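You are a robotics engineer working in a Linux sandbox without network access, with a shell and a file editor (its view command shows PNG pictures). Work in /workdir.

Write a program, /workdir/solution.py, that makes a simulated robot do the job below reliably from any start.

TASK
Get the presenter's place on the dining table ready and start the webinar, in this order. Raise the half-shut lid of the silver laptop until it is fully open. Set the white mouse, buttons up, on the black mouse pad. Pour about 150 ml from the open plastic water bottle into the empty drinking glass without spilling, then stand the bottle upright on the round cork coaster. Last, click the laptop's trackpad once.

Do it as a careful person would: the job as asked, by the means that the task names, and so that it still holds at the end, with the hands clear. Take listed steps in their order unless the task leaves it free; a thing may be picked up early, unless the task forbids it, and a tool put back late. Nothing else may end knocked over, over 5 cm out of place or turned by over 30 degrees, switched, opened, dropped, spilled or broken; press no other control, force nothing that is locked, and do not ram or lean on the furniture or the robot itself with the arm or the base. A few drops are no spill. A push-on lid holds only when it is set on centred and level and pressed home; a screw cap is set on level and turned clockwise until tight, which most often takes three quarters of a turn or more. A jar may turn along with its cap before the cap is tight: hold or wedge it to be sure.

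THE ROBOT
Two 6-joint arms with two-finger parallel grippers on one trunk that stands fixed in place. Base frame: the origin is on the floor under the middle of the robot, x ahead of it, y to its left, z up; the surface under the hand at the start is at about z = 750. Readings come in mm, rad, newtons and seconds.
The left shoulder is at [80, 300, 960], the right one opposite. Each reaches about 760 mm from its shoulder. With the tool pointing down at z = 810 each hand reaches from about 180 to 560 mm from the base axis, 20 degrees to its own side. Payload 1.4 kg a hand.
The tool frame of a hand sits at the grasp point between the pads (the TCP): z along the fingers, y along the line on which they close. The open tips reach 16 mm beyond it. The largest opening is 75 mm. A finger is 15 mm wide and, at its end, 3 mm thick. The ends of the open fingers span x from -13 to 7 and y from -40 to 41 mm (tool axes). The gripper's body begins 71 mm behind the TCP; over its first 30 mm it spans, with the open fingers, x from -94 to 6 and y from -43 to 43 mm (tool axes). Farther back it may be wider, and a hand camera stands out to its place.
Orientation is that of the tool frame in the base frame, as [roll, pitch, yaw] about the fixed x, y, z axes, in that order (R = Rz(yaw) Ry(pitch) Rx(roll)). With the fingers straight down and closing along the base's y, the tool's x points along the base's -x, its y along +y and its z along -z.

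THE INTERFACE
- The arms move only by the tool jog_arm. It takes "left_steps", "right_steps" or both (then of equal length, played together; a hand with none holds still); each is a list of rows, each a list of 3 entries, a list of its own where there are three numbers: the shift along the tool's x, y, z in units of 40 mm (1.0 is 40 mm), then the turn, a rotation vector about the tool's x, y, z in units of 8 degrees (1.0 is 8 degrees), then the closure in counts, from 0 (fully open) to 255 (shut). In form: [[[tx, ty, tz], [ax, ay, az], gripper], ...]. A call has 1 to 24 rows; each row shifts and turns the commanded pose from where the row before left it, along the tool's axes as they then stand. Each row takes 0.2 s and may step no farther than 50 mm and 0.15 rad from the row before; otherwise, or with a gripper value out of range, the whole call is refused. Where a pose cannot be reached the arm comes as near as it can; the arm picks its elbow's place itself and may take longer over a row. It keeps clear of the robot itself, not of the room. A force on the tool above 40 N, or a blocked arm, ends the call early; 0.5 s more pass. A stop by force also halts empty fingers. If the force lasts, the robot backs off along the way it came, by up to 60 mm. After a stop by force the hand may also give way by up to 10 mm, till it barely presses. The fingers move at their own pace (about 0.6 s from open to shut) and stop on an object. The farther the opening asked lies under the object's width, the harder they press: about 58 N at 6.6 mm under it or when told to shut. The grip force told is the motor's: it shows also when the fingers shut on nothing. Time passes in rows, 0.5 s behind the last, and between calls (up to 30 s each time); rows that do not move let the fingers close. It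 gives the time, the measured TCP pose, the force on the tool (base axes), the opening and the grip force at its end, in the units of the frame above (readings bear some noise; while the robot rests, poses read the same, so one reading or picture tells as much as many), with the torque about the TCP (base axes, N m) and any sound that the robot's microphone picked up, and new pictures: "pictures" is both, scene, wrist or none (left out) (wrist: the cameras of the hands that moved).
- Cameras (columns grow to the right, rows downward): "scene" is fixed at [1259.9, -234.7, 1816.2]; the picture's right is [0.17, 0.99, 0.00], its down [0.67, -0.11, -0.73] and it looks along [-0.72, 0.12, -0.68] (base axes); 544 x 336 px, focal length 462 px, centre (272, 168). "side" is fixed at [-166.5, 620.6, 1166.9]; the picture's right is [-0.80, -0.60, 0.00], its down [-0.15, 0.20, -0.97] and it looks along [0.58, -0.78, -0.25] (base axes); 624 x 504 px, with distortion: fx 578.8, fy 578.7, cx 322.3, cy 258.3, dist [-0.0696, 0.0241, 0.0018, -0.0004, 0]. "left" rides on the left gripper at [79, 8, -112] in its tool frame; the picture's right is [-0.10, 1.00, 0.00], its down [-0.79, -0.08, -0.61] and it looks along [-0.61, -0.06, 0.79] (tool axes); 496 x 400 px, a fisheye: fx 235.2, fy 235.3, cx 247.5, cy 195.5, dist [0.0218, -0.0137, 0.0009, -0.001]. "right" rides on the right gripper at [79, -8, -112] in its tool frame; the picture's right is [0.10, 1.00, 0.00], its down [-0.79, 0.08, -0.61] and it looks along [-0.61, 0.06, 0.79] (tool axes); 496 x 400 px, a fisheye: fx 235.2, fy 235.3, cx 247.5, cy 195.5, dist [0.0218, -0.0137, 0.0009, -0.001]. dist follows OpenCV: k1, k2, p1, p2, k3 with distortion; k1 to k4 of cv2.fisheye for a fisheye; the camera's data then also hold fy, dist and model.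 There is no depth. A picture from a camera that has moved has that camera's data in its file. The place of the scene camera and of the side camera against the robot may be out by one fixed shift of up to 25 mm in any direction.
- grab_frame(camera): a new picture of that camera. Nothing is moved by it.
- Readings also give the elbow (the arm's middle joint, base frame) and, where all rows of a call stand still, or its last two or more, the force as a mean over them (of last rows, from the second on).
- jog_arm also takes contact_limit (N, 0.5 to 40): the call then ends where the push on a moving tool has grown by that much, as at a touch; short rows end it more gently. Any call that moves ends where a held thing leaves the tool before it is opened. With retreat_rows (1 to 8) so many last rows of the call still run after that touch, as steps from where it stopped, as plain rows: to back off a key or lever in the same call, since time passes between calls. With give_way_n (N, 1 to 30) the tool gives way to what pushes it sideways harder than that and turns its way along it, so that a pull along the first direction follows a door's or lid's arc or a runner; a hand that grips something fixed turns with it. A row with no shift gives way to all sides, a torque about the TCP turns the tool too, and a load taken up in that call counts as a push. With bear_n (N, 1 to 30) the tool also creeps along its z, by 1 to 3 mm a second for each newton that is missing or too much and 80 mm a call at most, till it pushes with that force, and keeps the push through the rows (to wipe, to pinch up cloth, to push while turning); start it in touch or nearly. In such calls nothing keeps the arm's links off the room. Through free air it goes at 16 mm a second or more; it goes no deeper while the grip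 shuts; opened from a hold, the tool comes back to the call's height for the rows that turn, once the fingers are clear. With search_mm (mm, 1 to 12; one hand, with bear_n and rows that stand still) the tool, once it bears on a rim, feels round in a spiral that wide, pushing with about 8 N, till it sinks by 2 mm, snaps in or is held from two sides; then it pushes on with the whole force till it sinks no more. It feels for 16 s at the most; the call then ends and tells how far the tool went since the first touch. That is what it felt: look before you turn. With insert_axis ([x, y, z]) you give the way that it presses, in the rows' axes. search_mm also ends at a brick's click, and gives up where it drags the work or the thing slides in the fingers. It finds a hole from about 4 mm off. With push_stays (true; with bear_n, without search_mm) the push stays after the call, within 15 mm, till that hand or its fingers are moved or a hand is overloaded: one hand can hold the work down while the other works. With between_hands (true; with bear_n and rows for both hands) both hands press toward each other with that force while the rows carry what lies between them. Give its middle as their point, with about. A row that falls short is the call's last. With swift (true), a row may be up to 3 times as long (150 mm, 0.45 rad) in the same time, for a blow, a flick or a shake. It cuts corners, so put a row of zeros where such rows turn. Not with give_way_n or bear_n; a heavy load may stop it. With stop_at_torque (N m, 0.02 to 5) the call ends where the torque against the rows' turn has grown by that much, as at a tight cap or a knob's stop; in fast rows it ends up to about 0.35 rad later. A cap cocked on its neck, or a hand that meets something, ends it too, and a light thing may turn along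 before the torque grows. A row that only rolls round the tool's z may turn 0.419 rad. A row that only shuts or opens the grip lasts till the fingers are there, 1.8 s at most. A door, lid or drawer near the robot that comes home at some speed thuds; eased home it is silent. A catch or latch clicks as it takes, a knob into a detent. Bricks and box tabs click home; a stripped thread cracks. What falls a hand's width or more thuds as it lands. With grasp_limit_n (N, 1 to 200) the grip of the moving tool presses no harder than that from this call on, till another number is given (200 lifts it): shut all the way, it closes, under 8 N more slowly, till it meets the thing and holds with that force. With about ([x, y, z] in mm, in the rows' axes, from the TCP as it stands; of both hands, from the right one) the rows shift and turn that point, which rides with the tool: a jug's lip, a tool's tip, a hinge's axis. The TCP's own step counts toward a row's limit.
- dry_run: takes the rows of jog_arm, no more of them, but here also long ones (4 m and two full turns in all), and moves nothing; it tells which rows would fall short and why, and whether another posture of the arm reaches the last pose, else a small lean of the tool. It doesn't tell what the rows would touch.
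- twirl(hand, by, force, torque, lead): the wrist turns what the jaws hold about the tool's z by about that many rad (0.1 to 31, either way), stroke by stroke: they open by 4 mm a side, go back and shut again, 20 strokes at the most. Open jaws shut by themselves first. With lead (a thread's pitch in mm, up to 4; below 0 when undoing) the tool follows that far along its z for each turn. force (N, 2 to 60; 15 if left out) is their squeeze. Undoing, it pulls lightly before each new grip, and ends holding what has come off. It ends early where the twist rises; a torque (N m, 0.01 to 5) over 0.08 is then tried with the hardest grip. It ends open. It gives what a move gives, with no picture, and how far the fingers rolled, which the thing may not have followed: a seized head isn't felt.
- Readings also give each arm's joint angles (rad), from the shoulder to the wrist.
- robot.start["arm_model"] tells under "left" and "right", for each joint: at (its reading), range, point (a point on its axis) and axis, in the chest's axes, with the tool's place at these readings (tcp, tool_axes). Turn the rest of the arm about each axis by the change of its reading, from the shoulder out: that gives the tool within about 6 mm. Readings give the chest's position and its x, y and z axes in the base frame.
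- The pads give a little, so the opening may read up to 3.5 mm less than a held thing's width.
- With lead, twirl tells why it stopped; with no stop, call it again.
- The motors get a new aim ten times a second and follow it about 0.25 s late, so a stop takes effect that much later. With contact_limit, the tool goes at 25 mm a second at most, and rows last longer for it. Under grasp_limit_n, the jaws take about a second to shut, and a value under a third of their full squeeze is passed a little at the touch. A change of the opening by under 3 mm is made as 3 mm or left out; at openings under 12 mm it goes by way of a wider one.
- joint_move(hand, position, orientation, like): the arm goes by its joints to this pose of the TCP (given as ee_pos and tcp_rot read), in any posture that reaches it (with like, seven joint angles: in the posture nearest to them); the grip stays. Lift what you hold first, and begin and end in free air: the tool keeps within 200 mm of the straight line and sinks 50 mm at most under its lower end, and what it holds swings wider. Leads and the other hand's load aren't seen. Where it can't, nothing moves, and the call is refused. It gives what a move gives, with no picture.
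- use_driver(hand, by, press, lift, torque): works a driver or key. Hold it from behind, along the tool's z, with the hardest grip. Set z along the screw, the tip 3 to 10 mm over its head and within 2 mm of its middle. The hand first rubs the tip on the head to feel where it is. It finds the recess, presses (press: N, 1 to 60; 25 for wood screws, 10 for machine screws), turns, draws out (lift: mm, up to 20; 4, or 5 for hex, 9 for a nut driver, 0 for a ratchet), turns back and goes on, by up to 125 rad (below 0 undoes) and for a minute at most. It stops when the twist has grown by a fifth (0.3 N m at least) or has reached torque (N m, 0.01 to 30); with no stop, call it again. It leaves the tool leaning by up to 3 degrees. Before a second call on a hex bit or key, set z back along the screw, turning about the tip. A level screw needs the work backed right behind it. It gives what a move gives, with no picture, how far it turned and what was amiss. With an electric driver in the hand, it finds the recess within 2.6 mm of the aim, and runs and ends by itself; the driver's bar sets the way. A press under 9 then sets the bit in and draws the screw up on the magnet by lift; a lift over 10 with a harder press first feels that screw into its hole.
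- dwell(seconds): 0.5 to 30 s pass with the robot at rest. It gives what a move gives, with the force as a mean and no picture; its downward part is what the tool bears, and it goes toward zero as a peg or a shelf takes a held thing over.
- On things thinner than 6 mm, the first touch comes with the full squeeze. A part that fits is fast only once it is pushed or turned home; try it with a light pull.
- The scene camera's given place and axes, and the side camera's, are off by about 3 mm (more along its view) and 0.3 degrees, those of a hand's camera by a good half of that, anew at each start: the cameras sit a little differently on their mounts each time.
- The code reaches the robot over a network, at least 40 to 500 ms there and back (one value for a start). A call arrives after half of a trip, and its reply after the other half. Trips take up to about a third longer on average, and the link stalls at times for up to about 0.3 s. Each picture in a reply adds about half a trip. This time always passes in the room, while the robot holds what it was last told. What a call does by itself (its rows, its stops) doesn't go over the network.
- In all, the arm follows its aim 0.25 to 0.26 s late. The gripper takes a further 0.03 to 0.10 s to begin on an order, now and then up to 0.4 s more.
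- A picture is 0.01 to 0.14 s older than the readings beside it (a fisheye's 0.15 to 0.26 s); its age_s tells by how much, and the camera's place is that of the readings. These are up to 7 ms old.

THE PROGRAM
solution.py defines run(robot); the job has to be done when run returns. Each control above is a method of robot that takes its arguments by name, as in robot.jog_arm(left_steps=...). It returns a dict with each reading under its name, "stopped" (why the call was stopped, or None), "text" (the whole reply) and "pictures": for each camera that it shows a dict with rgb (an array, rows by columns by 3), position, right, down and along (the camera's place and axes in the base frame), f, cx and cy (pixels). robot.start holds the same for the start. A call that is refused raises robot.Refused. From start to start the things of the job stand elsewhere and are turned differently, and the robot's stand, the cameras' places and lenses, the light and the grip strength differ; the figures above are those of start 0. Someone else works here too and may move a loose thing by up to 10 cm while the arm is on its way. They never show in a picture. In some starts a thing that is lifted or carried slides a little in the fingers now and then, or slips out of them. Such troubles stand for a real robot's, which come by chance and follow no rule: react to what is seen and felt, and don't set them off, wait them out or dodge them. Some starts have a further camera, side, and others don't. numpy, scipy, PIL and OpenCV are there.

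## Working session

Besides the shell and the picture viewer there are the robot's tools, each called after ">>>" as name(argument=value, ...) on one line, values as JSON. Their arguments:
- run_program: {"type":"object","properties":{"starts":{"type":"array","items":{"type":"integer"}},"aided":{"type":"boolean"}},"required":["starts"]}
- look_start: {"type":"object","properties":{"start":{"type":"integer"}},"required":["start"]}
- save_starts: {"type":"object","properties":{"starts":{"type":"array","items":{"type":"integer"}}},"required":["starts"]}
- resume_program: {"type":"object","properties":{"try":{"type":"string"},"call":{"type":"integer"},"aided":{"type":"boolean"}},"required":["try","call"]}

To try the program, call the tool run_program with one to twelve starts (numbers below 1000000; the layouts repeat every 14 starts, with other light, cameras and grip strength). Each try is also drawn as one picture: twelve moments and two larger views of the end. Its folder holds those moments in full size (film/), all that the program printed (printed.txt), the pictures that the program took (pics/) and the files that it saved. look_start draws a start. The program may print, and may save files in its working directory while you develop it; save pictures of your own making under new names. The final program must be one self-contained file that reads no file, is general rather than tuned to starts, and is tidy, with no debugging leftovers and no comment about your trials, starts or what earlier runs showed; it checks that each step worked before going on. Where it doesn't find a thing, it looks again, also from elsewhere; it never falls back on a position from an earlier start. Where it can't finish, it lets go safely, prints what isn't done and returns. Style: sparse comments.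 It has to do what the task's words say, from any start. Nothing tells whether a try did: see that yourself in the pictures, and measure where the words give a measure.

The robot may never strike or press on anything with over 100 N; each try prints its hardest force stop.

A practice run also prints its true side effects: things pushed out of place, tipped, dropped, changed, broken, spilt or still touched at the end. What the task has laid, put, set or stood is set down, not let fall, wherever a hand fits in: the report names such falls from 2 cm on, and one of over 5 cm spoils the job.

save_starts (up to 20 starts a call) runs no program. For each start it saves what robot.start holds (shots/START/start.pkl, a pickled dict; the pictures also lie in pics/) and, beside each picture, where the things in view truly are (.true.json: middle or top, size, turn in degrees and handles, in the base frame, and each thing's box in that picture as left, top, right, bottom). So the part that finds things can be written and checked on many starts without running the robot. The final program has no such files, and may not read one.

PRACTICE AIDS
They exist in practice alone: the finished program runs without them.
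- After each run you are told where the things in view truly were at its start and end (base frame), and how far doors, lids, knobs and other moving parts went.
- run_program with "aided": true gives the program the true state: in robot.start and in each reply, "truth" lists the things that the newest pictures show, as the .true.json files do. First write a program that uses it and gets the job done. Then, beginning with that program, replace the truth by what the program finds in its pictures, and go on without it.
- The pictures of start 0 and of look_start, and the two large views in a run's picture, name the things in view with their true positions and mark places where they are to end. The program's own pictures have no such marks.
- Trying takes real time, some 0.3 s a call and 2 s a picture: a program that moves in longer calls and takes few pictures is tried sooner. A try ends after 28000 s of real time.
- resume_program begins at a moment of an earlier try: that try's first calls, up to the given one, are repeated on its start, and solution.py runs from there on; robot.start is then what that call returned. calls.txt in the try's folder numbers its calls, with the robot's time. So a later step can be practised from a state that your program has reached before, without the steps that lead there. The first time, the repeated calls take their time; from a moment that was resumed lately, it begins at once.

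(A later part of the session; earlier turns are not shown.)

```bash
cd /workdir; ls; ls src dev exp; wc -l src/*.py; cat dev/build.sh; cat dev/logwrap.py
```

```text
__pycache__
cache
dev
exp
pics
runs
shots
solution.py
src
start0
view
dev:
a1.py
a10.py
a11.py
a12.py
a13.py
a14.py
a15.py
a16.py
a17.py
a18.py
a19.py
a2.py
a20.py
a21.py
a22.py
a3.py
a4.py
a5.py
a6.py
a7.py
a8.py
a9.py
am.py
ba0.py
build.sh
fit0.py
grip.py
grip2.py
lay.py
lib.py
logwrap.py
m1.py
m2.py
mask.py
mkcache.py
mont.py
ov.py
replay.py
see0.py
show.py
summ.py
t_cal.py
t_kin.py
t_plan.py
t_plan2.py
t_see.py
t_van.py
v1.py

exp:
_t.py
common.py
e1.py
e2.py
e3.py
e4.py
e5.py
e6.py
e7.py
e8.py
e9.py

src:
ORDER
calib.py
cam.py
head.py
kin.py
plan.py
rig.py
see.py
shapes.py
watch.py
world.py
  176 src/calib.py
   87 src/cam.py
    7 src/head.py
  109 src/kin.py
  129 src/plan.py
  154 src/rig.py
  231 src/see.py
   88 src/shapes.py
  135 src/watch.py
  147 src/world.py
 1263 total
#!/bin/bash
# usage: build.sh [exp file]   (no argument: logged build; "final": plain build)
cd /workdir; : > solution.py; first=1
for f in $(cat src/ORDER); do [ -f src/$f.py ] || continue; [ $first = 1 ] || printf '\n\n' >> solution.py; first=0; cat src/$f.py >> solution.py; done
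if [ "$1" != final ]; then [ -n "$1" ] && cat $1 >> solution.py; cat dev/logwrap.py >> solution.py; fi
python3 -m py_compile solution.py && wc -l solution.py


import pickle as _pickle, traceback as _tb
class _Log:
    def __init__(self, robot):
        self._r=robot; self.start=robot.start; self.Refused=robot.Refused; self.notes=[]; self.old=[]
        if 'REPLAY' in globals():
            self.old=_pickle.load(open(f'/workdir/runs/{REPLAY[0]}/log.pkl','rb'))[:REPLAY[1]+1]; self.start=self.old[0][2]
        self.log=[('start',None,self.start)]
    def __getattr__(self,name):
        f=getattr(self._r,name)
        def call(**k):
            if len(self.log)<len(self.old):
                assert self.old[len(self.log)][0]==name,(len(self.log),name)
                self.log.append(self.old[len(self.log)]); return self.log[-1][2]
            r=f(**k); self.log.append((name,k,r)); return r
        return call
_run=run
def run(robot):
    L=_Log(robot)
    try: _run(L)
    except Exception: print(_tb.format_exc()[-900:])
    finally:
        _pickle.dump(L.log,open('log.pkl','wb')); _pickle.dump(L.notes,open('notes.pkl','wb'))
```

```bash
cd /workdir; cat src/head.py src/kin.py src/cam.py src/calib.py src/shapes.py
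```

```text
"""Readies the presenter's place: opens the laptop, moves the mouse, pours water, clicks the trackpad."""
import itertools

import cv2
import numpy as np
from scipy import ndimage, optimize, sparse
from scipy.spatial.transform import Rotation
TABLE = 750.0
SIDE = {"left": -1.0, "right": 1.0}
R_ZERO = np.array([[0.0, 0, 1], [0, 1, 0], [-1, 0, 0]])
WRIST_TO_TCP = np.array([44.0, 0.0, 166.3])
UPPER, FORE, FORE_UP, WRIST = 264.0, 245.0, 60.0, 74.0
Q_LO = np.array([-2.5, -1.535, 0.035, -1.535, -1.535, -2.059])
Q_HI = np.array([2.5, 2.059, 3.054, 1.535, 1.535, 2.059])
UP = np.array([0.0, 0.0, 1.0])


def unit(v):
    v = np.asarray(v, float)
    return v / np.maximum(np.linalg.norm(v, axis=-1, keepdims=True), 1e-9)


def rot(axis, angle):
    a = np.asarray(angle, float)
    i, j = (axis + 1) % 3, (axis + 2) % 3
    m = np.zeros(a.shape + (3, 3))
    m[..., axis, axis] = 1
    m[..., i, i] = m[..., j, j] = np.cos(a)
    m[..., j, i] = np.sin(a)
    m[..., i, j] = -np.sin(a)
    return m


def expm(v):
    return Rotation.from_rotvec(v).as_matrix()


def logm(m):
    return Rotation.from_matrix(m).as_rotvec()


def arm_base(hand):
    return np.array([60.0, -300.0 * SIDE[hand], 960.0])


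def from_reading(hand, j):
    s = SIDE[hand]
    return np.array([s * j[0], j[1], j[3], j[4], -s * (j[5] - np.pi / 2), s * j[6]])


def to_reading(hand, q):
    s = SIDE[hand]
    return [s * q[0], q[1], 0.0, q[2], q[3], np.pi / 2 - s * q[4], s * q[5]]


def chain(hand, q):
    """Shoulder, elbow, wrist pitch joint, wrist centre, TCP and the tool's axes."""
    q = np.asarray(q, float)
    yaw = rot(2, q[..., 0])
    r2 = yaw @ rot(1, q[..., 1])
    r3 = r2 @ rot(1, q[..., 2] - np.pi / 2)
    r4 = r3 @ rot(1, q[..., 3])
    R = r4 @ rot(2, q[..., 4]) @ rot(0, q[..., 5]) @ R_ZERO
    shoulder = arm_base(hand) + 20 * yaw[..., 0]
    elbow = shoulder + UPPER * r2[..., 2]
    pitch = elbow + FORE * r3[..., 0] + FORE_UP * r3[..., 2]
    wrist = pitch + WRIST * r4[..., 0]
    return shoulder, elbow, pitch, wrist, wrist + R @ WRIST_TO_TCP, R


def fk(hand, q):
    return chain(hand, q)[4:]


def ik(hand, p, R):
    """Joint angles, and the least distance to a joint limit (below 0: out of reach)."""
    w = p - R @ WRIST_TO_TCP - arm_base(hand)
    a = np.arctan2(w[..., 1], w[..., 0])
    m = rot(2, -a) @ R @ R_ZERO.T
    b = np.arcsin(np.clip(m[..., 1, 0], -1, 1))
    th = np.arctan2(-m[..., 2, 0], m[..., 0, 0])
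    c = np.arctan2(-m[..., 1, 2], m[..., 1, 1])
    x = np.hypot(w[..., 0], w[..., 1]) - 20 - WRIST * np.cos(th)
    z = w[..., 2] + WRIST * np.sin(th)
    fore, d = np.hypot(FORE, FORE_UP), np.maximum(np.hypot(x, z), 1e-6)
    inner = np.arccos(np.clip((UPPER ** 2 + fore ** 2 - d ** 2) / (2 * UPPER * fore), -1, 1))
    lift = np.arccos(np.clip((UPPER ** 2 + d ** 2 - fore ** 2) / (2 * UPPER * d), -1, 1))
    q2 = np.arctan2(x, z) - lift
    q3 = np.pi - inner + np.arctan2(FORE_UP, FORE)
    q = np.stack([a, q2, q3, th - q2 - q3 + np.pi / 2, b, c], -1)
    margin = np.minimum(q - Q_LO, Q_HI - q).min(-1)
    return q, np.minimum(margin, (UPPER + fore - 4 - d) / 60)


def tool_axes(yaw, pitch, roll=0.0):
    """Fingers heading along yaw, pitch below the level, then rolled about themselves."""
    return rot(2, yaw) @ rot(1, pitch) @ rot(0, roll) @ R_ZERO


def joint_axes(hand, q):
    shoulder, elbow, pitch, wrist, _, R = chain(hand, q)
    level = rot(2, q[0])[:, 1]
    return (np.array([UP, level, level, level, np.cross(unit(wrist - pitch), level), R[:, 2]]),
            np.array([arm_base(hand), shoulder, elbow, pitch, wrist, wrist]))


def gravity_torque(hand, q, load):
    shoulder, elbow, pitch, wrist, tcp, R = chain(hand, q)
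    axes, points = joint_axes(hand, q)
    masses = [((shoulder + elbow) / 2, 1.47, 1), ((elbow + pitch) / 2, 0.98, 2), ((pitch + wrist) / 2, 0.46, 3),
              (wrist + 10 * R[:, 2], 0.35, 4), (wrist + R @ [8, 0, 70], 0.6, 5), (tcp, load, 5)]
    torque = np.zeros(6)
    for place, kg, last in masses:
        arm = place - points[:last + 1]
        torque[:last + 1] += (axes[:last + 1, 1] * arm[:, 0] - axes[:last + 1, 0] * arm[:, 1]) * kg * 9.81e-3
    return torque
GRIPPER_OUTLINE = {
    "left": [(184, 160), (198, 180), (198, 288), (247, 288), (247, 264), (309, 258), (299, 150), (313, 148),
             (388, 220), (406, 258), (366, 332), (325, 372), (325, 400), (188, 400), (188, 370), (140, 325), (98, 264)],
    "right": [(180, 150), (196, 150), (186, 260), (248, 266), (248, 292), (293, 292), (295, 180), (306, 162), (318, 166),
              (398, 267), (352, 335), (308, 372), (308, 400), (173, 400), (173, 372), (125, 332), (86, 266), (104, 222)]}


class View:
    """A picture with its camera; R holds the picture's right, down and along as columns."""

    def __init__(self, pic, hand=None, q=None, load=0.0, gap=75.0):
        self.rgb = np.asarray(pic["rgb"])
        self.h, self.w = self.rgb.shape[:2]
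        self.pos = np.array(pic["position"], float)
        u, _, vt = np.linalg.svd(np.array([pic["right"], pic["down"], pic["along"]], float).T)
        self.R = u @ vt
        self.f = np.array([pic["f"], pic.get("fy", pic["f"])], float)
        self.c = np.array([pic["cx"], pic["cy"]], float)
        self.fisheye = pic.get("model") == "fisheye"
        self.k = np.zeros(5)
        if pic.get("dist") is not None:
            self.k[:len(pic["dist"])] = pic["dist"]
        if not self.k.any():
            self.c -= 0.5
        self.hand, self.q, self.load = hand, q, load
        self.told = self.pos, self.R
        self.slack, self.edges = np.zeros(6), {}
        self.grey = self.rgb.astype(np.float32).mean(-1)
        self.free = np.ones((self.h, self.w), np.uint8)
        if hand:
            self.free[:] = 0
            cv2.circle(self.free, (int(self.c[0]), int(self.c[1])), int(1.095 * self.f[0]), 1, -1)
            outline = np.array(GRIPPER_OUTLINE[hand])
            cv2.fillPoly(self.free, [cv2.convexHull(outline) if gap < 72 else outline], 0)

    def _bend(self, t):
        k, s = self.k, t * t
        return t * (1 + s * (k[0] + s * (k[1] + s * (k[2] + s * k[3]))))

    def _distort(self, xy):
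        k, x, y = self.k, xy[..., 0], xy[..., 1]
        s = np.minimum(x * x + y * y, 2.0)
        g = 1 + s * (k[0] + s * (k[1] + s * k[4]))
        return np.stack([x * g + 2 * k[2] * x * y + k[3] * (s + 2 * x * x),
                         y * g + k[2] * (s + 2 * y * y) + 2 * k[3] * x * y], -1)

    def pixels(self, d):
        if self.fisheye:
            r = np.maximum(np.hypot(d[..., 0], d[..., 1]), 1e-9)
            t = np.minimum(np.arctan2(r, d[..., 2]), 1.6)
            return d[..., :2] * (self._bend(t) / r)[..., None] * self.f + self.c
        return self._distort(d[..., :2] / np.maximum(d[..., 2:], 1e-3)) * self.f + self.c

    def project(self, p):
        return self.pixels((np.asarray(p, float) - self.pos) @ self.R)

    def bearings(self, uv):
        xy = (np.asarray(uv, float) - self.c) / self.f
        if self.fisheye:
            r = np.maximum(np.linalg.norm(xy, axis=-1), 1e-9)
            t = r.copy()
            for _ in range(6):
                t = t + r - self._bend(t)
            return np.concatenate([xy * (np.sin(t) / r)[..., None], np.cos(t)[..., None]], -1)
        g = xy.copy()
        for _ in range(6):
            g = g + xy - self._distort(g)
        return unit(np.concatenate([g, np.ones_like(g[..., :1])], -1))

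    def rays(self, uv):
        return self.bearings(uv) @ self.R.T

    def on_level(self, uv, z):
        d = self.rays(uv)
        return self.pos + d * ((z - self.pos[2]) / np.minimum(d[..., 2], -1e-6))[..., None]

    def sample(self, image, p, nearest=False):
        """The image's values at the world points p; 0 outside of it."""
        uv = self.project(p).astype(np.float32)
        return lookup(image, uv, nearest)


def lookup(image, uv, nearest=False):
    flat = uv.reshape(-1, 2).astype(np.float32)
    grid = np.concatenate([flat, np.zeros((-len(flat) % 256, 2), np.float32)]).reshape(-1, 256, 2)
    out = cv2.remap(image, grid, None, cv2.INTER_NEAREST if nearest else cv2.INTER_LINEAR)
    return out.reshape((-1,) + image.shape[2:])[:len(flat)].reshape(uv.shape[:-1] + image.shape[2:])
CELL, PATCH = 2.0, 18
GRID = np.stack(np.meshgrid(np.arange(100, 940, CELL), np.arange(-620, 520, CELL), TABLE, indexing="ij"), -1)[:, :, 0]
JOINT_SLACK = np.radians([0.15, 0.08, 0.1, 0.2, 0.25, 0.3])


class ArmError:
    """How far an arm lies from its readings: joint offsets, joint give, shift at home, camera shift and turn."""

    USUAL = np.r_[np.zeros(6), np.radians([0, 0.08, 0.1, 0.7, 0.5, 0.5]), np.zeros(9)]
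    SPREAD = np.r_[np.radians([1.2, 1.2, 1.8, 3, 2, 4, 0.01, 0.05, 0.08, 0.4, 0.5, 0.5]), 2, 2, 2, 1.3, 1.3, 1.3, np.radians([0.25] * 3)]

    def __init__(self, hand, home, x):
        self.hand, self.home, self.x = hand, home, x

    def bend(self, q, load):
        return self.x[:6] + self.x[6:12] * gravity_torque(self.hand, q, load)

    def shift(self):
        return self.x[12:15] + fk(self.hand, self.home)[0] - fk(self.hand, self.home + self.x[:6])[0]

    def pose(self, q, load, slack=0.0):
        p, R = fk(self.hand, q + self.bend(q, load) + slack)
        return p + self.shift(), R

    def place(self, view):
        """Puts a hand camera where the model has it; gives the change of its pose by the model and by its joints."""
        p0, R0 = fk(self.hand, view.q)
        p, R = view.tool = self.pose(view.q, view.load, view.slack)
        view.pos = p + R @ (R0.T @ (view.told[0] - p0) + self.x[15:18])
        view.R = R @ expm(self.x[18:]) @ R0.T @ view.told[1]
        axes, points = joint_axes(self.hand, view.q)
        by_joint = np.vstack([np.cross(axes, view.pos - points).T, axes.T])
        by_model = np.hstack([by_joint, by_joint * gravity_torque(self.hand, view.q, view.load), np.zeros((6, 9))])
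        axes, points = joint_axes(self.hand, self.home)
        by_model[:3, :6] -= np.cross(axes, fk(self.hand, self.home)[0] - points).T
        by_model[:3, 12:15], by_model[:3, 15:18], by_model[3:, 18:] = np.eye(3), R, R
        return by_model, by_joint


def table_texture(view):
    """The table's grain seen from above, where it shows, and how coarsely (mm a pixel)."""
    d = GRID - view.pos
    coarse = (d ** 2).sum(-1) / np.abs(d[..., 2]) / view.f[0]
    uv = view.project(GRID)
    grey = lookup(cv2.GaussianBlur(view.grey, (0, 0), 0.7), uv)
    seen = (lookup(view.free, uv, True) > 0) & (coarse < 5)
    if seen.sum() < 500:
        return grey * 0, grey * 0, coarse
    dark = (view.grey < 1.9 * np.percentile(grey[seen], 35) + 5) & (view.free > 0)
    ok = (seen & (lookup(cv2.erode(dark.astype(np.uint8), np.ones((5, 5), np.uint8)), uv, True) > 0)).astype(np.float32)
    log = np.log(grey + 8) * ok
    fine, broad = (cv2.GaussianBlur(log, (0, 0), s) / (cv2.GaussianBlur(ok, (0, 0), s) + 1e-3) for s in (1, 7))
    band = (fine - broad) * ok
    return np.clip(band / (1.5 * np.median(np.abs(band[seen])) + 1e-3), -2, 2).astype(np.float32), ok, coarse


def patch_shift(reference, image, i, j, reach):
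    i0, j0 = max(i - PATCH - reach, 0), max(j - PATCH - reach, 0)
    score = cv2.matchTemplate(image[i0:i + PATCH + reach + 1, j0:j + PATCH + reach + 1],
                              reference[i - PATCH:i + PATCH + 1, j - PATCH:j + PATCH + 1], cv2.TM_CCOEFF_NORMED)
    _, best, _, (b, a) = cv2.minMaxLoc(score)
    if best < 0.55 or a in (0, score.shape[0] - 1) or b in (0, score.shape[1] - 1):
        return None
    di, dj = (0.5 * (s[0] - s[2]) / min(s[0] - 2 * s[1] + s[2], -1e-6) for s in (score[a - 1:a + 2, b], score[a, b - 1:b + 2]))
    return CELL * np.array([i0 + a + PATCH + di - i, j0 + b + PATCH + dj - j, 0])


class Calibration:
    """Finds the cameras' true places, and so the arms' errors, from the grain of the table top."""

    def __init__(self, homes):
        self.x = np.tile(ArmError.USUAL, 2)
        self.info = np.diag(np.tile(ArmError.SPREAD, 2) ** -2.0)
        self.arm = {hand: ArmError(hand, homes[hand], self.x[21 * k:21 * k + 21]) for k, hand in enumerate(SIDE)}
        self.grain = self.known = None

    def place(self, view):
        if view.hand:
            return self.arm[view.hand].place(view)
        view.pos, view.R = view.told[0] + view.slack[:3], expm(view.slack[3:]) @ view.told[1]
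        return None, np.eye(6)

    def survey(self, views):
        """Makes the views agree on a map of the grain; that map is the frame of all places from then on."""
        for view in views:
            self.place(view)
        usual = self.x.copy()
        for reach, scales in ((26, (30, 20, 10, 6, 4, 3)), (12, (8, 4, 2)), (5, (3, 2, 2)), (3, (2, 2))):
            self._adjust(views, self._match(views, reach, None), scales, usual, True)
        good = [table_texture(view) for view in views if view.matched >= 8]
        if not good:
            return False
        weight = np.array([ok / np.maximum(coarse, 1.5) for _, ok, coarse in good], np.float32)
        self.grain = (np.array([t[0] for t in good]) * weight).sum(0) / (weight.sum(0) + 0.1)
        self.known = (weight.sum(0) > 0.3).astype(np.float32)
        drift = np.zeros((3, 2, 21))
        drift[0, :, 12] = drift[1, :, 13] = 10
        drift[2, :, 0], drift[2, :, 12] = 0.01, (-3, 3)
        drift = drift.reshape(3, 42)
        self.info = np.linalg.inv(np.linalg.inv(self.info) + drift.T @ drift)
        self.info = self._adjust(views, self._match(views, 3, self.grain), (2, 2), usual, False)
        return True

    def register(self, view):
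        self.place(view)
        before = self.x.copy()
        for reach, scales in ((7, (8, 4, 2)), (3, (2, 2))):
            info = self._adjust([view], self._match([view], reach, self.grain), scales, before, False)
        if view.matched >= 8:
            self.info = info
        else:
            self.x[:], view.slack = before, np.zeros(6)
            self.place(view)

    def _match(self, views, reach, grain):
        textures = [table_texture(view) for view in views]
        box = (2 * PATCH + 1,) * 2
        cover = np.array([cv2.blur(ok if grain is None else ok * self.known, box) for _, ok, _ in textures])
        step = 22 if grain is None else 15
        found = []
        for n, (i, j) in enumerate(itertools.product(*(range(PATCH, size - PATCH, step) for size in GRID.shape[:2]))):
            seeing = np.nonzero(cover[:, i, j] > 0.7)[0]
            if len(seeing) < (2 if grain is None else 1):
                continue
            first = min(seeing, key=lambda k: max(textures[k][2][i, j], 1.5) / cover[k, i, j] ** 3)
            for k in seeing:
                shift = patch_shift(textures[first][0] if grain is None else grain, textures[k][0], i, j, reach)
                if shift is not None:
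                    bearing = (GRID[i, j] + shift - views[k].pos) @ views[k].R
                    found.append(np.r_[n, k, 0.4 + 0.25 * textures[k][2][i, j], GRID[i, j, :2], bearing])
        return np.array(found).reshape(-1, 8)

    def _adjust(self, views, found, scales, prior, loose):
        """Robust least squares on where matched patches land; loose patches have no known place."""
        _, spot = np.unique(found[:, 0], return_inverse=True)
        k, noise, bearing = found[:, 1].astype(int), found[:, 2], found[:, 5:]
        n, m = 42 + 6 * len(views), len(k)
        w = noise ** -2.0
        for scale in scales:
            chain_rule, info, pull = np.zeros((len(views), 6, n)), np.zeros((n, n)), np.zeros(n)
            info[:42, :42], pull[:42] = self.info, self.info @ (self.x - prior)
            for a, view in enumerate(views):
                s = slice(42 + 6 * a, 48 + 6 * a)
                by_model, chain_rule[a, :, s] = self.place(view)
                if view.hand:
                    first = 21 * list(SIDE).index(view.hand)
                    chain_rule[a, :, first:first + 21] = by_model
                stiff = (JOINT_SLACK if view.hand else np.array([15, 15, 15, 0.004, 0.004, 0.004])) ** -2.0
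                info[s, s], pull[s] = np.diag(stiff), stiff * view.slack
                view.matched = 0
            if not m:
                break
            origin = np.array([v.pos for v in views])[k]
            d = np.einsum("nij,nj->ni", np.array([v.R for v in views])[k], bearing)
            ray = d * ((TABLE - origin[:, 2]) / d[:, 2])[:, None]
            hit = (origin + ray)[:, :2]
            for _ in range(3):
                middle = np.stack([np.bincount(spot, w * c) / np.bincount(spot, w) for c in hit.T], -1)
                miss = hit - (middle[spot] if loose else found[:, 3:5])
                size = np.linalg.norm(miss, axis=1) / noise
                w = noise ** -2.0 / (1 + (size / scale) ** 2) ** 2
            slide = np.eye(3)[:2] - d[:, :2, None] * UP / d[:, 2, None, None]
            J = (np.concatenate([slide, np.cross(ray[:, None], slide)], -1) @ chain_rule[k]).reshape(2 * m, n)
            weight = np.repeat(w, 2)
            if loose:
                group = sparse.csr_matrix((weight, ((2 * spot[:, None] + [0, 1]).ravel(), np.arange(2 * m))))
                J = J - (group @ J / np.repeat(np.bincount(spot, w), 2)[:, None])[(2 * spot[:, None] + [0, 1]).ravel()]
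            info += 0.4 * (J.T * weight) @ J
            step = -np.linalg.solve(info, pull + 0.4 * J.T @ (weight * miss.ravel()))
            self.x += step[:42]
            shared = np.bincount(spot, size < 2)[spot] > 1 if loose else True
            for a, view in enumerate(views):
                view.slack = view.slack + step[42 + 6 * a:48 + 6 * a]
                view.matched = int(((k == a) & (size < 2) & shared).sum())
                self.place(view)
        return np.linalg.inv(np.linalg.inv(info)[:42, :42])
BOTTLE_Z = np.array([0, 6, 110, 125, 143, 188, 213.0])
BOTTLE_R = np.array([26, 31.5, 32, 31, 29, 12.5, 12.5])
BOTTLE_TOP, LIP_R = 213.0, 11.0
GLASS_TOP, GLASS_R, GLASS_FOOT_R, GLASS_FLOOR = 110.0, 35.0, 30.5, 9.0
COASTER_R, COASTER_TOP = 50.0, 6.0
PAD_HALF, PAD_TOP = np.array([128.0, 90.0]), 4.0
MOUSE_SIZE = np.array([102.0, 58.0, 27.0])
LAPTOP_WIDTH, LAPTOP_DEPTH, LAPTOP_TOP, HINGE_Z = 352.0, 238.0, 16.0, 13.0
LID_OPEN, TRACKPAD_AT = np.radians(105), 186.0
FORK_GAP, MOUSE_GRIP_Z = 44.0, 17.0
CAMERA_AT = np.array([79.0, 0.0, -112.0])
LEVELS = np.arange(GLASS_FLOOR, GLASS_TOP - 8, 0.5)


def inner_radius(z):
    return np.interp(z, [0, GLASS_TOP], [GLASS_FOOT_R, GLASS_R]) - 1.8


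def millilitres(level):
    return np.pi * inner_radius((level + GLASS_FLOOR) / 2) ** 2 * (level - GLASS_FLOOR) / 1000


class Laptop:
    """Placed by the middle of its hinge; along runs with the hinge, front points to the user."""

    def __init__(self, x, y, yaw, angle):
        self.state = np.array([x, y, yaw, angle])
        self.hinge, self.angle = np.array([x, y, TABLE + HINGE_Z]), angle
        self.along, self.front = rot(2, yaw).T[:2]

    def lid_axes(self, angle=None):
        """Columns: with the hinge, up the lid, out of its back."""
        return rot(2, self.state[2]) @ rot(0, self.angle if angle is None else angle)

    def base(self):
        half = np.array([LAPTOP_WIDTH, LAPTOP_DEPTH + 4, LAPTOP_TOP]) / 2
        return box(self.hinge + (half[1] - 4) * self.front + (half[2] - HINGE_Z) * UP, self.lid_axes(0), half)

    def lid(self, angle=None):
        axes = self.lid_axes(angle)
        return box(self.hinge + axes @ [0, LAPTOP_DEPTH / 2 - 5, 6], axes, [LAPTOP_WIDTH / 2, LAPTOP_DEPTH / 2 + 5, 4])


def cylinder(centre, radius, top, bottom=0.0):
    def distance(p):
        a = np.hypot(p[..., 0] - centre[0], p[..., 1] - centre[1]) - radius
        b = np.maximum(p[..., 2] - top, bottom - p[..., 2])
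        return np.hypot(np.maximum(a, 0), np.maximum(b, 0)) + np.minimum(np.maximum(a, b), 0)
    return distance


def box(centre, axes, half):
    def distance(p):
        d = np.abs((p - centre) @ axes) - half
        return np.linalg.norm(np.maximum(d, 0), axis=-1) + np.minimum(d.max(-1), 0)
    return distance


def balls(centres, radii):
    def distance(p):
        square = (p ** 2).sum(-1)[..., None] - 2 * p @ centres.T + (centres ** 2).sum(-1)
        return (np.sqrt(np.maximum(square, 0)) - radii).min(-1)
    return distance


def hand_balls(hand, gap):
    """Spheres (x, y, z, radius) that cover a gripper and its camera, in tool axes."""
    finger = [(3, 2, 12, 4), (-2, 3, -2, 8), (-4, 5, -20, 11), (-22, 4, -24, 9), (-6, 10, -40, 13), (-32, 7, -42, 12),
              (-7, 14, -58, 13), (-33, 12, -60, 14), (-60, 10, -62, 13), (-84, 8, -66, 13)]
    parts = [(x, s * (gap / 2 + y), z, r) for x, y, z, r in finger for s in (-1, 1)]
    parts += [(x, y, -80, 17) for x in (-9, -44, -79) for y in (-32, 0, 32)]
    parts += [(-44, 0, z, 33) for z in (-112, -142, -172)]
    parts += [(x, -8 * SIDE[hand], -125, 9) for x in (0, 22, 44)] + [(82, -8 * SIDE[hand], -119, 24)]
    return np.array(parts, float)


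def bottle_grip(pitch, height, depth):
    """The bottle's foot and axis in tool axes, for fingers that dip by pitch, hold it at height and reach depth past its axis."""
    axis = tool_axes(0, pitch).T @ UP
    return np.array([0, 0, -depth]) - height * axis, axis


def bottle_balls(grip):
    foot, axis = bottle_grip(*grip)
    side = unit(np.cross(axis, [0, 1, 0]))
    ring = [foot + 10 * axis + 22 * (np.cos(a) * side + np.sin(a) * np.cross(axis, side)) for a in np.arange(8) * np.pi / 4]
    stack = [(32, 32), (58, 33), (84, 33), (110, 33), (136, 32), (160, 26), (180, 18), (194, 17), (204, 14)]
    return np.array([np.r_[p, 10] for p in ring] + [np.r_[foot + h * axis, r] for h, r in stack])
```

```bash
cd /workdir; cat src/rig.py src/world.py
```

```text
STILL = [0.0, 0.0, 0.0]
SERVO_STIFFNESS = np.array([80.0, 80, 80, 10, 10, 10])


class Trouble(Exception):
    """A step that could not be done."""


    """Something moved or slipped, so the step has to be planned anew."""


class Rig:
    """Moves the arms in true coordinates, making up for their errors."""

    def __init__(self, robot):
        self.robot, self.read = robot, robot.start
        self.cal = Calibration({hand: self.motors(hand) for hand in SIDE})
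        self.aim = {hand: self.told(hand) for hand in SIDE}
        self.grip = dict.fromkeys(SIDE, 0)
        self.load = dict.fromkeys(SIDE, 0.0)
        self.adrift = set(SIDE)
        self.slack = {name: np.zeros(6) for name in self.read["pictures"]}

    def told(self, hand):
        return np.array(self.read[hand + "_ee_pos"]), Rotation.from_euler("xyz", self.read[hand + "_tcp_rot"]).as_matrix()

    def motors(self, hand):
        return from_reading(hand, self.read[hand + "_joint angles"])

    def pose(self, hand):
        p0, R0 = fk(hand, self.motors(hand))
        p, R = self.cal.arm[hand].pose(self.motors(hand), self.load[hand], self.slack[hand])
        return p + self.told(hand)[0] - p0, R

    def joints(self, hand):
        return ik(hand, *self.pose(hand))[0]

    def gap(self, hand):
        return self.read[hand + "_finger_gap"]

    def wrap(self, name, pic):
        if name in SIDE:
            return View(pic, name, self.motors(name), self.load[name], self.gap(name))
        return View(pic)

    def snap(self, name):
        view = self.wrap(name, self.robot.grab_frame(camera=name)["pictures"][name])
        view.slack = self.slack[name]
        self.cal.place(view)
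        return view

    def look(self, name):
        """A new picture; that of a hand also tells where the hand truly is."""
        view = self.snap(name)
        if view.hand:
            view.slack = np.zeros(6)
            self.cal.register(view)
            self.slack[name] = view.slack
        return view

    def jog(self, hand, poses, rest=0, **options):
        """Sends the motors' poses as rows; gives why the call stopped, or None."""
        rows = []
        p0, R0 = self.aim[hand]
        for p, R in poses:
            rows.append([(R0.T @ (p - p0) / 40).tolist(), (logm(R0.T @ R) / np.radians(8)).tolist(), self.grip[hand]])
            p0, R0 = p, R
        rows += [[STILL, STILL, self.grip[hand]]] * rest
        self.read = self.robot.jog_arm(**{hand + "_steps": rows}, **options)
        self.aim[hand] = p0, R0
        if self.read["stopped"]:
            self.aim[hand] = self.told(hand)
            self.adrift.add(hand)
        return self.read["stopped"]

    def anchor(self, hand):
        """After a stop the robot's own aim is unknown; a joint move on the spot sets it anew."""
        if hand in self.adrift:
            p, R = self.aim[hand]
            try:
                self.read = self.robot.joint_move(hand=hand, position=p.tolist(), like=to_reading(hand, self.motors(hand)),
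                                                  orientation=Rotation.from_matrix(R).as_euler("xyz").tolist())
                self.adrift.discard(hand)
            except self.robot.Refused:
                pass

    def command(self, hand, q):
        arm = self.cal.arm[hand]
        p, R = fk(hand, q)
        q = ik(hand, p - arm.shift(), R)[0]
        return np.clip(q - arm.bend(q, self.load[hand]) - self.slack[hand] - self.load[hand] * droop(hand, q), Q_LO, Q_HI)

    def lag(self, hand):
        return ik(hand, *self.told(hand))[0] - ik(hand, *self.aim[hand])[0]

    def weigh(self, hand):
        """The load in kg, by how far the soft joints hang below their aim."""
        by_kg = droop(hand, self.motors(hand))
        return by_kg @ self.lag(hand) / (by_kg @ by_kg)

    def glide(self, hand, path, speed=170.0, turn=0.55, ease=False, keep_trim=False, rest=1, **options):
        """Follows a path of true joint angles at so many mm and rad a second."""
        path = densify(path)
        P, R = fk(hand, path)
        took = np.maximum(np.linalg.norm(np.diff(P, axis=0), axis=1) / speed, np.abs(np.diff(path, axis=0)).max(1) / (1.3 * turn))
        took = np.maximum(took, np.linalg.norm(logm(np.swapaxes(R[:-1], 1, 2) @ R[1:]), axis=1) / turn)
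        clock = np.r_[0, np.cumsum(took + 1e-9)]
        trim = ik(hand, *self.aim[hand])[0] - self.command(hand, path[0])
        rows = max(int(np.ceil(clock[-1] / 0.2 * (1.5 if ease else 1))), 2 if ease else 1, int(np.abs(trim).max() / 0.02) + 1)
        calls = int(np.ceil(rows / (24 - rest)))
        for k in range(calls):
            s = np.linspace(0, 1, int(np.ceil(rows / calls)) + 1)[1:]
            s = (k + (s * s * (3 - 2 * s) if ease else s)) / calls
            Q = np.stack([np.interp(s * clock[-1], clock, c) for c in path.T], -1)
            Q = [self.command(hand, q) + trim * (1 if keep_trim else 1 - t) for q, t in zip(Q, s)]
            if self.jog(hand, zip(*fk(hand, np.clip(Q, Q_LO, Q_HI))), rest if k == calls - 1 else 0, **options):
                break
        return self.read["stopped"]

    def settle(self, hand, p, R, tolerance=1.2, tries=4):
        """Nudges the aim till the tool truly is at the pose; friction holds the joints back."""
        goal = ik(hand, p, R)[0]
        for _ in range(tries):
            here, axes = self.pose(hand)
            if np.linalg.norm(here - p) + 60 * np.linalg.norm(logm(axes.T @ R)) < tolerance + 0.5:
                break
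            q = ik(hand, *self.aim[hand])[0] + 0.85 * np.clip(goal - self.joints(hand), -0.03, 0.03)
            if self.jog(hand, [fk(hand, np.clip(q, Q_LO, Q_HI))], 1):
                break
        return np.linalg.norm(self.pose(hand)[0] - p)

    def fingers(self, hand, opening, **options):
        self.grip[hand] = int(np.clip(255 * (1 - opening / 75), 0, 255))
        self.jog(hand, [], 3, **options)
        return self.gap(hand)


def droop(hand, q):
    return (gravity_torque(hand, q, 1.0) - gravity_torque(hand, q, 0.0)) / SERVO_STIFFNESS


def densify(path, step=0.03):
    path = np.asarray(path, float)
    parts = [np.linspace(a, b, int(np.abs(b - a).max() / step) + 2)[1:] for a, b in zip(path[:-1], path[1:])]
    return np.concatenate([path[:1]] + parts)


def straight(hand, start, end, step=10.0):
    """Joint angles along a straight move between two poses, and their least distance to a limit."""
    turn = logm(start[1].T @ end[1])
    s = np.linspace(0, 1, int(max(np.linalg.norm(end[0] - start[0]), 150 * np.linalg.norm(turn)) / step) + 2)[:, None]
    q, margin = ik(hand, start[0] + s * (end[0] - start[0]), start[1] @ expm(s * turn))
    return q, margin.min()
class World:
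    """What is known to stand where, and the moves that keep clear of it."""

    def __init__(self, rig):
        self.rig = rig
        self.rng = np.random.default_rng(0)
        self.at = {}
        self.depth = 2000.0
        self.held = {hand: np.zeros((0, 4)) for hand in SIDE}

    @property
    def laptop(self):
        return Laptop(*self.at["laptop"])

    def things(self):
        """Distance functions. What lies deeper in the table than the work is not surveyed, and so kept out of."""
        at = self.at
        found = {"table": lambda p: p[..., 2] - TABLE, "beyond": lambda p: self.depth - p[..., 0],
                 "plate": box([26, 0, 822], np.eye(3), [128, 434, 26]), "pole": cylinder([-20, 0], 50, 1600)}
        for hand in SIDE:
            found["base " + hand] = cylinder(arm_base(hand), 52, 995)
        if "laptop" in at:
            found["laptop"], found["lid"] = self.laptop.base(), self.laptop.lid()
        if "mouse" in at:
            found["mouse"] = box(at["mouse"][:3] + MOUSE_SIZE[2] / 2 * UP, rot(2, at["mouse"][3]), MOUSE_SIZE / 2)
        if "pad" in at:
            turn = rot(2, at["pad"][3])
            found["wrist rest"] = box(at["pad"][:3] + turn @ [85, 0, 8], turn, [34, 52, 16])
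        if "bottle" in at:
            body, neck = (cylinder(at["bottle"], r, at["bottle"][2] + top) for r, top in ((32, 168), (17, BOTTLE_TOP)))
            found["bottle"] = lambda p: np.minimum(body(p), neck(p))
        if "glass" in at:
            found["glass"] = cylinder(at["glass"], GLASS_R, TABLE + GLASS_TOP)
        return found

    def spheres(self, hand, Q, gap=None, held=None):
        shoulder, elbow, pitch, wrist, tcp, R = chain(hand, Q)
        tool = np.vstack([hand_balls(hand, self.rig.gap(hand) if gap is None else gap), self.held[hand] if held is None else held])
        top = np.cross(unit(wrist - pitch), rot(2, Q[:, 0])[..., 1])
        arm = [shoulder + s * (elbow - shoulder) for s in (0.45, 0.72, 1)] + [elbow + s * (pitch - elbow) for s in (0.25, 0.5, 0.75, 1)]
        arm = np.stack(arm + [wrist + 42 * top], 1)
        return (np.concatenate([arm, tcp[:, None] + tool[:, :3] @ np.swapaxes(R, 1, 2)], 1),
                np.r_[45, 45, 52, 48, 45, 45, 46, 40, tool[:, 3]])

    def other_arm(self, hand, Q=None):
        other = other_hand(hand)
        centres, radii = self.spheres(other, self.rig.joints(other)[None] if Q is None else Q)
        return balls(centres.reshape(-1, 3), np.tile(radii, len(centres)) + 12)

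    def clearance(self, hand, Q, skip=(), gap=None, held=None, extra=(), slack=None):
        """Least distance of the arm from all things, for each row of joint angles; slack credits named things."""
        Q = np.atleast_2d(Q)
        centres, radii = self.spheres(hand, Q, gap, held)
        things = dict(self.things(), other=self.other_arm(hand), **{f"extra {k}": e for k, e in enumerate(extra)})
        least = np.full(len(Q), 200.0)
        for name, distance in things.items():
            if name not in skip:
                first = 4 if name == "base " + hand else 0
                least = np.minimum(least, (distance(centres[:, first:]) - radii[first:]).min(1) + (slack or {}).get(name, 0))
        own = np.linalg.norm(centres[:, 8:, None] - centres[:, None, :3], axis=-1) - radii[8:, None] - radii[:3]
        return np.minimum(least, own.min((1, 2)))

    def is_clear(self, hand, path, margin, **options):
        """The margin may be less near ends that are themselves close to something."""
        path = densify(path, 0.035)
        room = self.clearance(hand, path, **options)
        way = np.r_[0, np.cumsum(np.linalg.norm(np.diff(fk(hand, path)[0], axis=0), axis=1))]
        return (room >= np.minimum(margin, np.minimum(room[0] + 0.2 * way, room[-1] + 0.2 * (way[-1] - way)) - 2.5)).all()

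    def route(self, hand, goal, **options):
        start = self.rig.joints(hand)
        lifted = []
        for q in (start, goal):
            p, R = fk(hand, q)
            ups = [ik(hand, p + h * unit(UP + back * -R[:, 2]), R) for h in (60, 130, 200) for back in (0, 1.5)]
            lifted.append([[]] + [[u] for u, m in ups if m > 0.03])
        paths = sorted(([start] + a + b + [goal] for a, b in itertools.product(*lifted)), key=path_length)
        for margin in (30, 15):
            for path in paths:
                if self.is_clear(hand, path, margin, **options):
                    return path
            a, b = ([u for u in ups if self.is_clear(hand, [q] + u + [q], margin, **options)] for q, ups in zip((start, goal), lifted))
            vias = np.clip(start + self.rng.random((400, 1)) * (goal - start) + self.rng.normal(0, 0.4, (400, 6)), Q_LO + 0.1, Q_HI - 0.1)
            vias = vias[(self.clearance(hand, vias, **options) > margin + 10) & (ik(hand, *fk(hand, vias))[1] > 0.05)]
            for via in sorted(vias, key=lambda v: path_length([start, v, goal]))[:25]:
                first = next((u for u in a if self.is_clear(hand, [start] + u + [via], margin, **options)), None)
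                last = first is not None and next(([u] for u in b if self.is_clear(hand, [via] + u + [goal], margin, **options)), None)
                if last:
                    return [start] + first + [via] + last[0] + [goal]
        return None

    def level_route(self, hand, start, goal):
        """A way for a held thing that keeps it level and as low as can be."""
        turn = logm(goal[1] @ start[1].T)
        for margin, lift in ((22, 0), (22, 20), (10, 0), (10, 25), (10, 60), (10, 125), (3, 25)):
            spread = np.linspace(0, 1, 60)[:, None] * self.rng.normal(0, 1, (60, 3))
            for dx, dy, twist in spread:
                via = (start[0] + goal[0]) / 2 + [110 * dx, 110 * dy, lift], rot(2, 0.6 * twist) @ expm(turn / 2) @ start[1]
                if ik(hand, *via)[1] < 0.04:
                    continue
                stops = [start, (start[0] + lift * UP, start[1]), via, (goal[0] + lift * UP, goal[1]), goal]
                legs, margins = zip(*(straight(hand, a, b) for a, b in zip(stops, stops[1:])))
                path = np.vstack(legs)
                if min(margins) > 0.02 and self.is_clear(hand, path, margin, slack={"table": 15}):
                    return path
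        return None

    def vantages(self, hand, points, distance, elevation, azimuth=None, seen=(), extra=(), blocking=()):
        """Joint angles from which the hand's camera has the points in plain view, best first."""
        n, rng, middle = 6000, self.rng, points.mean(0)
        toward = arm_base(hand) - middle
        wanted, spread = (np.arctan2(toward[1], toward[0]), 1.2) if azimuth is None else azimuth
        noise = rng.normal(0, 1, (3, n))
        ray = (rot(2, wanted + spread * noise[0]) @ rot(1, -elevation - 0.12 * noise[1]))[..., 0]
        eye = middle + ray * (distance * np.exp(0.15 * noise[2]))[:, None]
        model = self.rig.wrap(hand, self.rig.robot.start["pictures"][hand])
        mount = Rotation.from_euler("xyz", self.rig.robot.start[hand + "_tcp_rot"]).as_matrix().T @ model.R
        pixel = np.stack([rng.uniform(110, 385, n), rng.uniform(60, 170, n)], -1)
        sight = model.bearings(pixel) @ mount.T
        R = frame(-ray, rng.normal(0, 1, (n, 3)) - UP) @ np.swapaxes(frame(sight, np.array([1.0, 0, 0])), 1, 2)
        Q, margin = ik(hand, eye - R @ CAMERA_AT, R)
        uv = model.pixels((points - eye[:, None]) @ R @ mount)
        inside = cv2.erode(model.free, np.ones((21, 21), np.uint8), borderValue=0)
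        cost = (noise ** 2).sum(0) + 2 * (np.linalg.norm(pixel - model.c, axis=1) / 130) ** 2 + 0.3 * Q[:, 5] ** 2
        keep = np.nonzero((margin > 0.1) & (lookup(inside, uv, True) > 0).all(1))[0]
        keep = keep[np.argsort(cost[keep])][:300]
        if not len(keep):
            return []
        keep = keep[self.clearance(hand, Q[keep], extra=extra) > 28]
        line = points[:, None] + np.linspace(0.04, 0.9, 16)[:, None] * (eye[keep][:, None, None] - points[:, None])
        blockers = [d for name, d in self.things().items() if name not in ("table", "beyond", "wrist rest") + tuple(seen)]
        for distance_to in blockers + [self.other_arm(hand), *blocking]:
            cost[keep] += 40 * (distance_to(line).min(2) < 4).mean(1)
        return list(Q[keep[np.argsort(cost[keep])]])


def other_hand(hand):
    return "left" if hand == "right" else "right"


def path_length(path):
    return np.linalg.norm(np.diff(path, axis=0) * [2, 2, 1.5, 1, 0.8, 0.4], axis=1).sum()


def frame(first, second):
    side = unit(np.cross(first, second))
    return np.stack([first, np.cross(side, first), side], -1)
```

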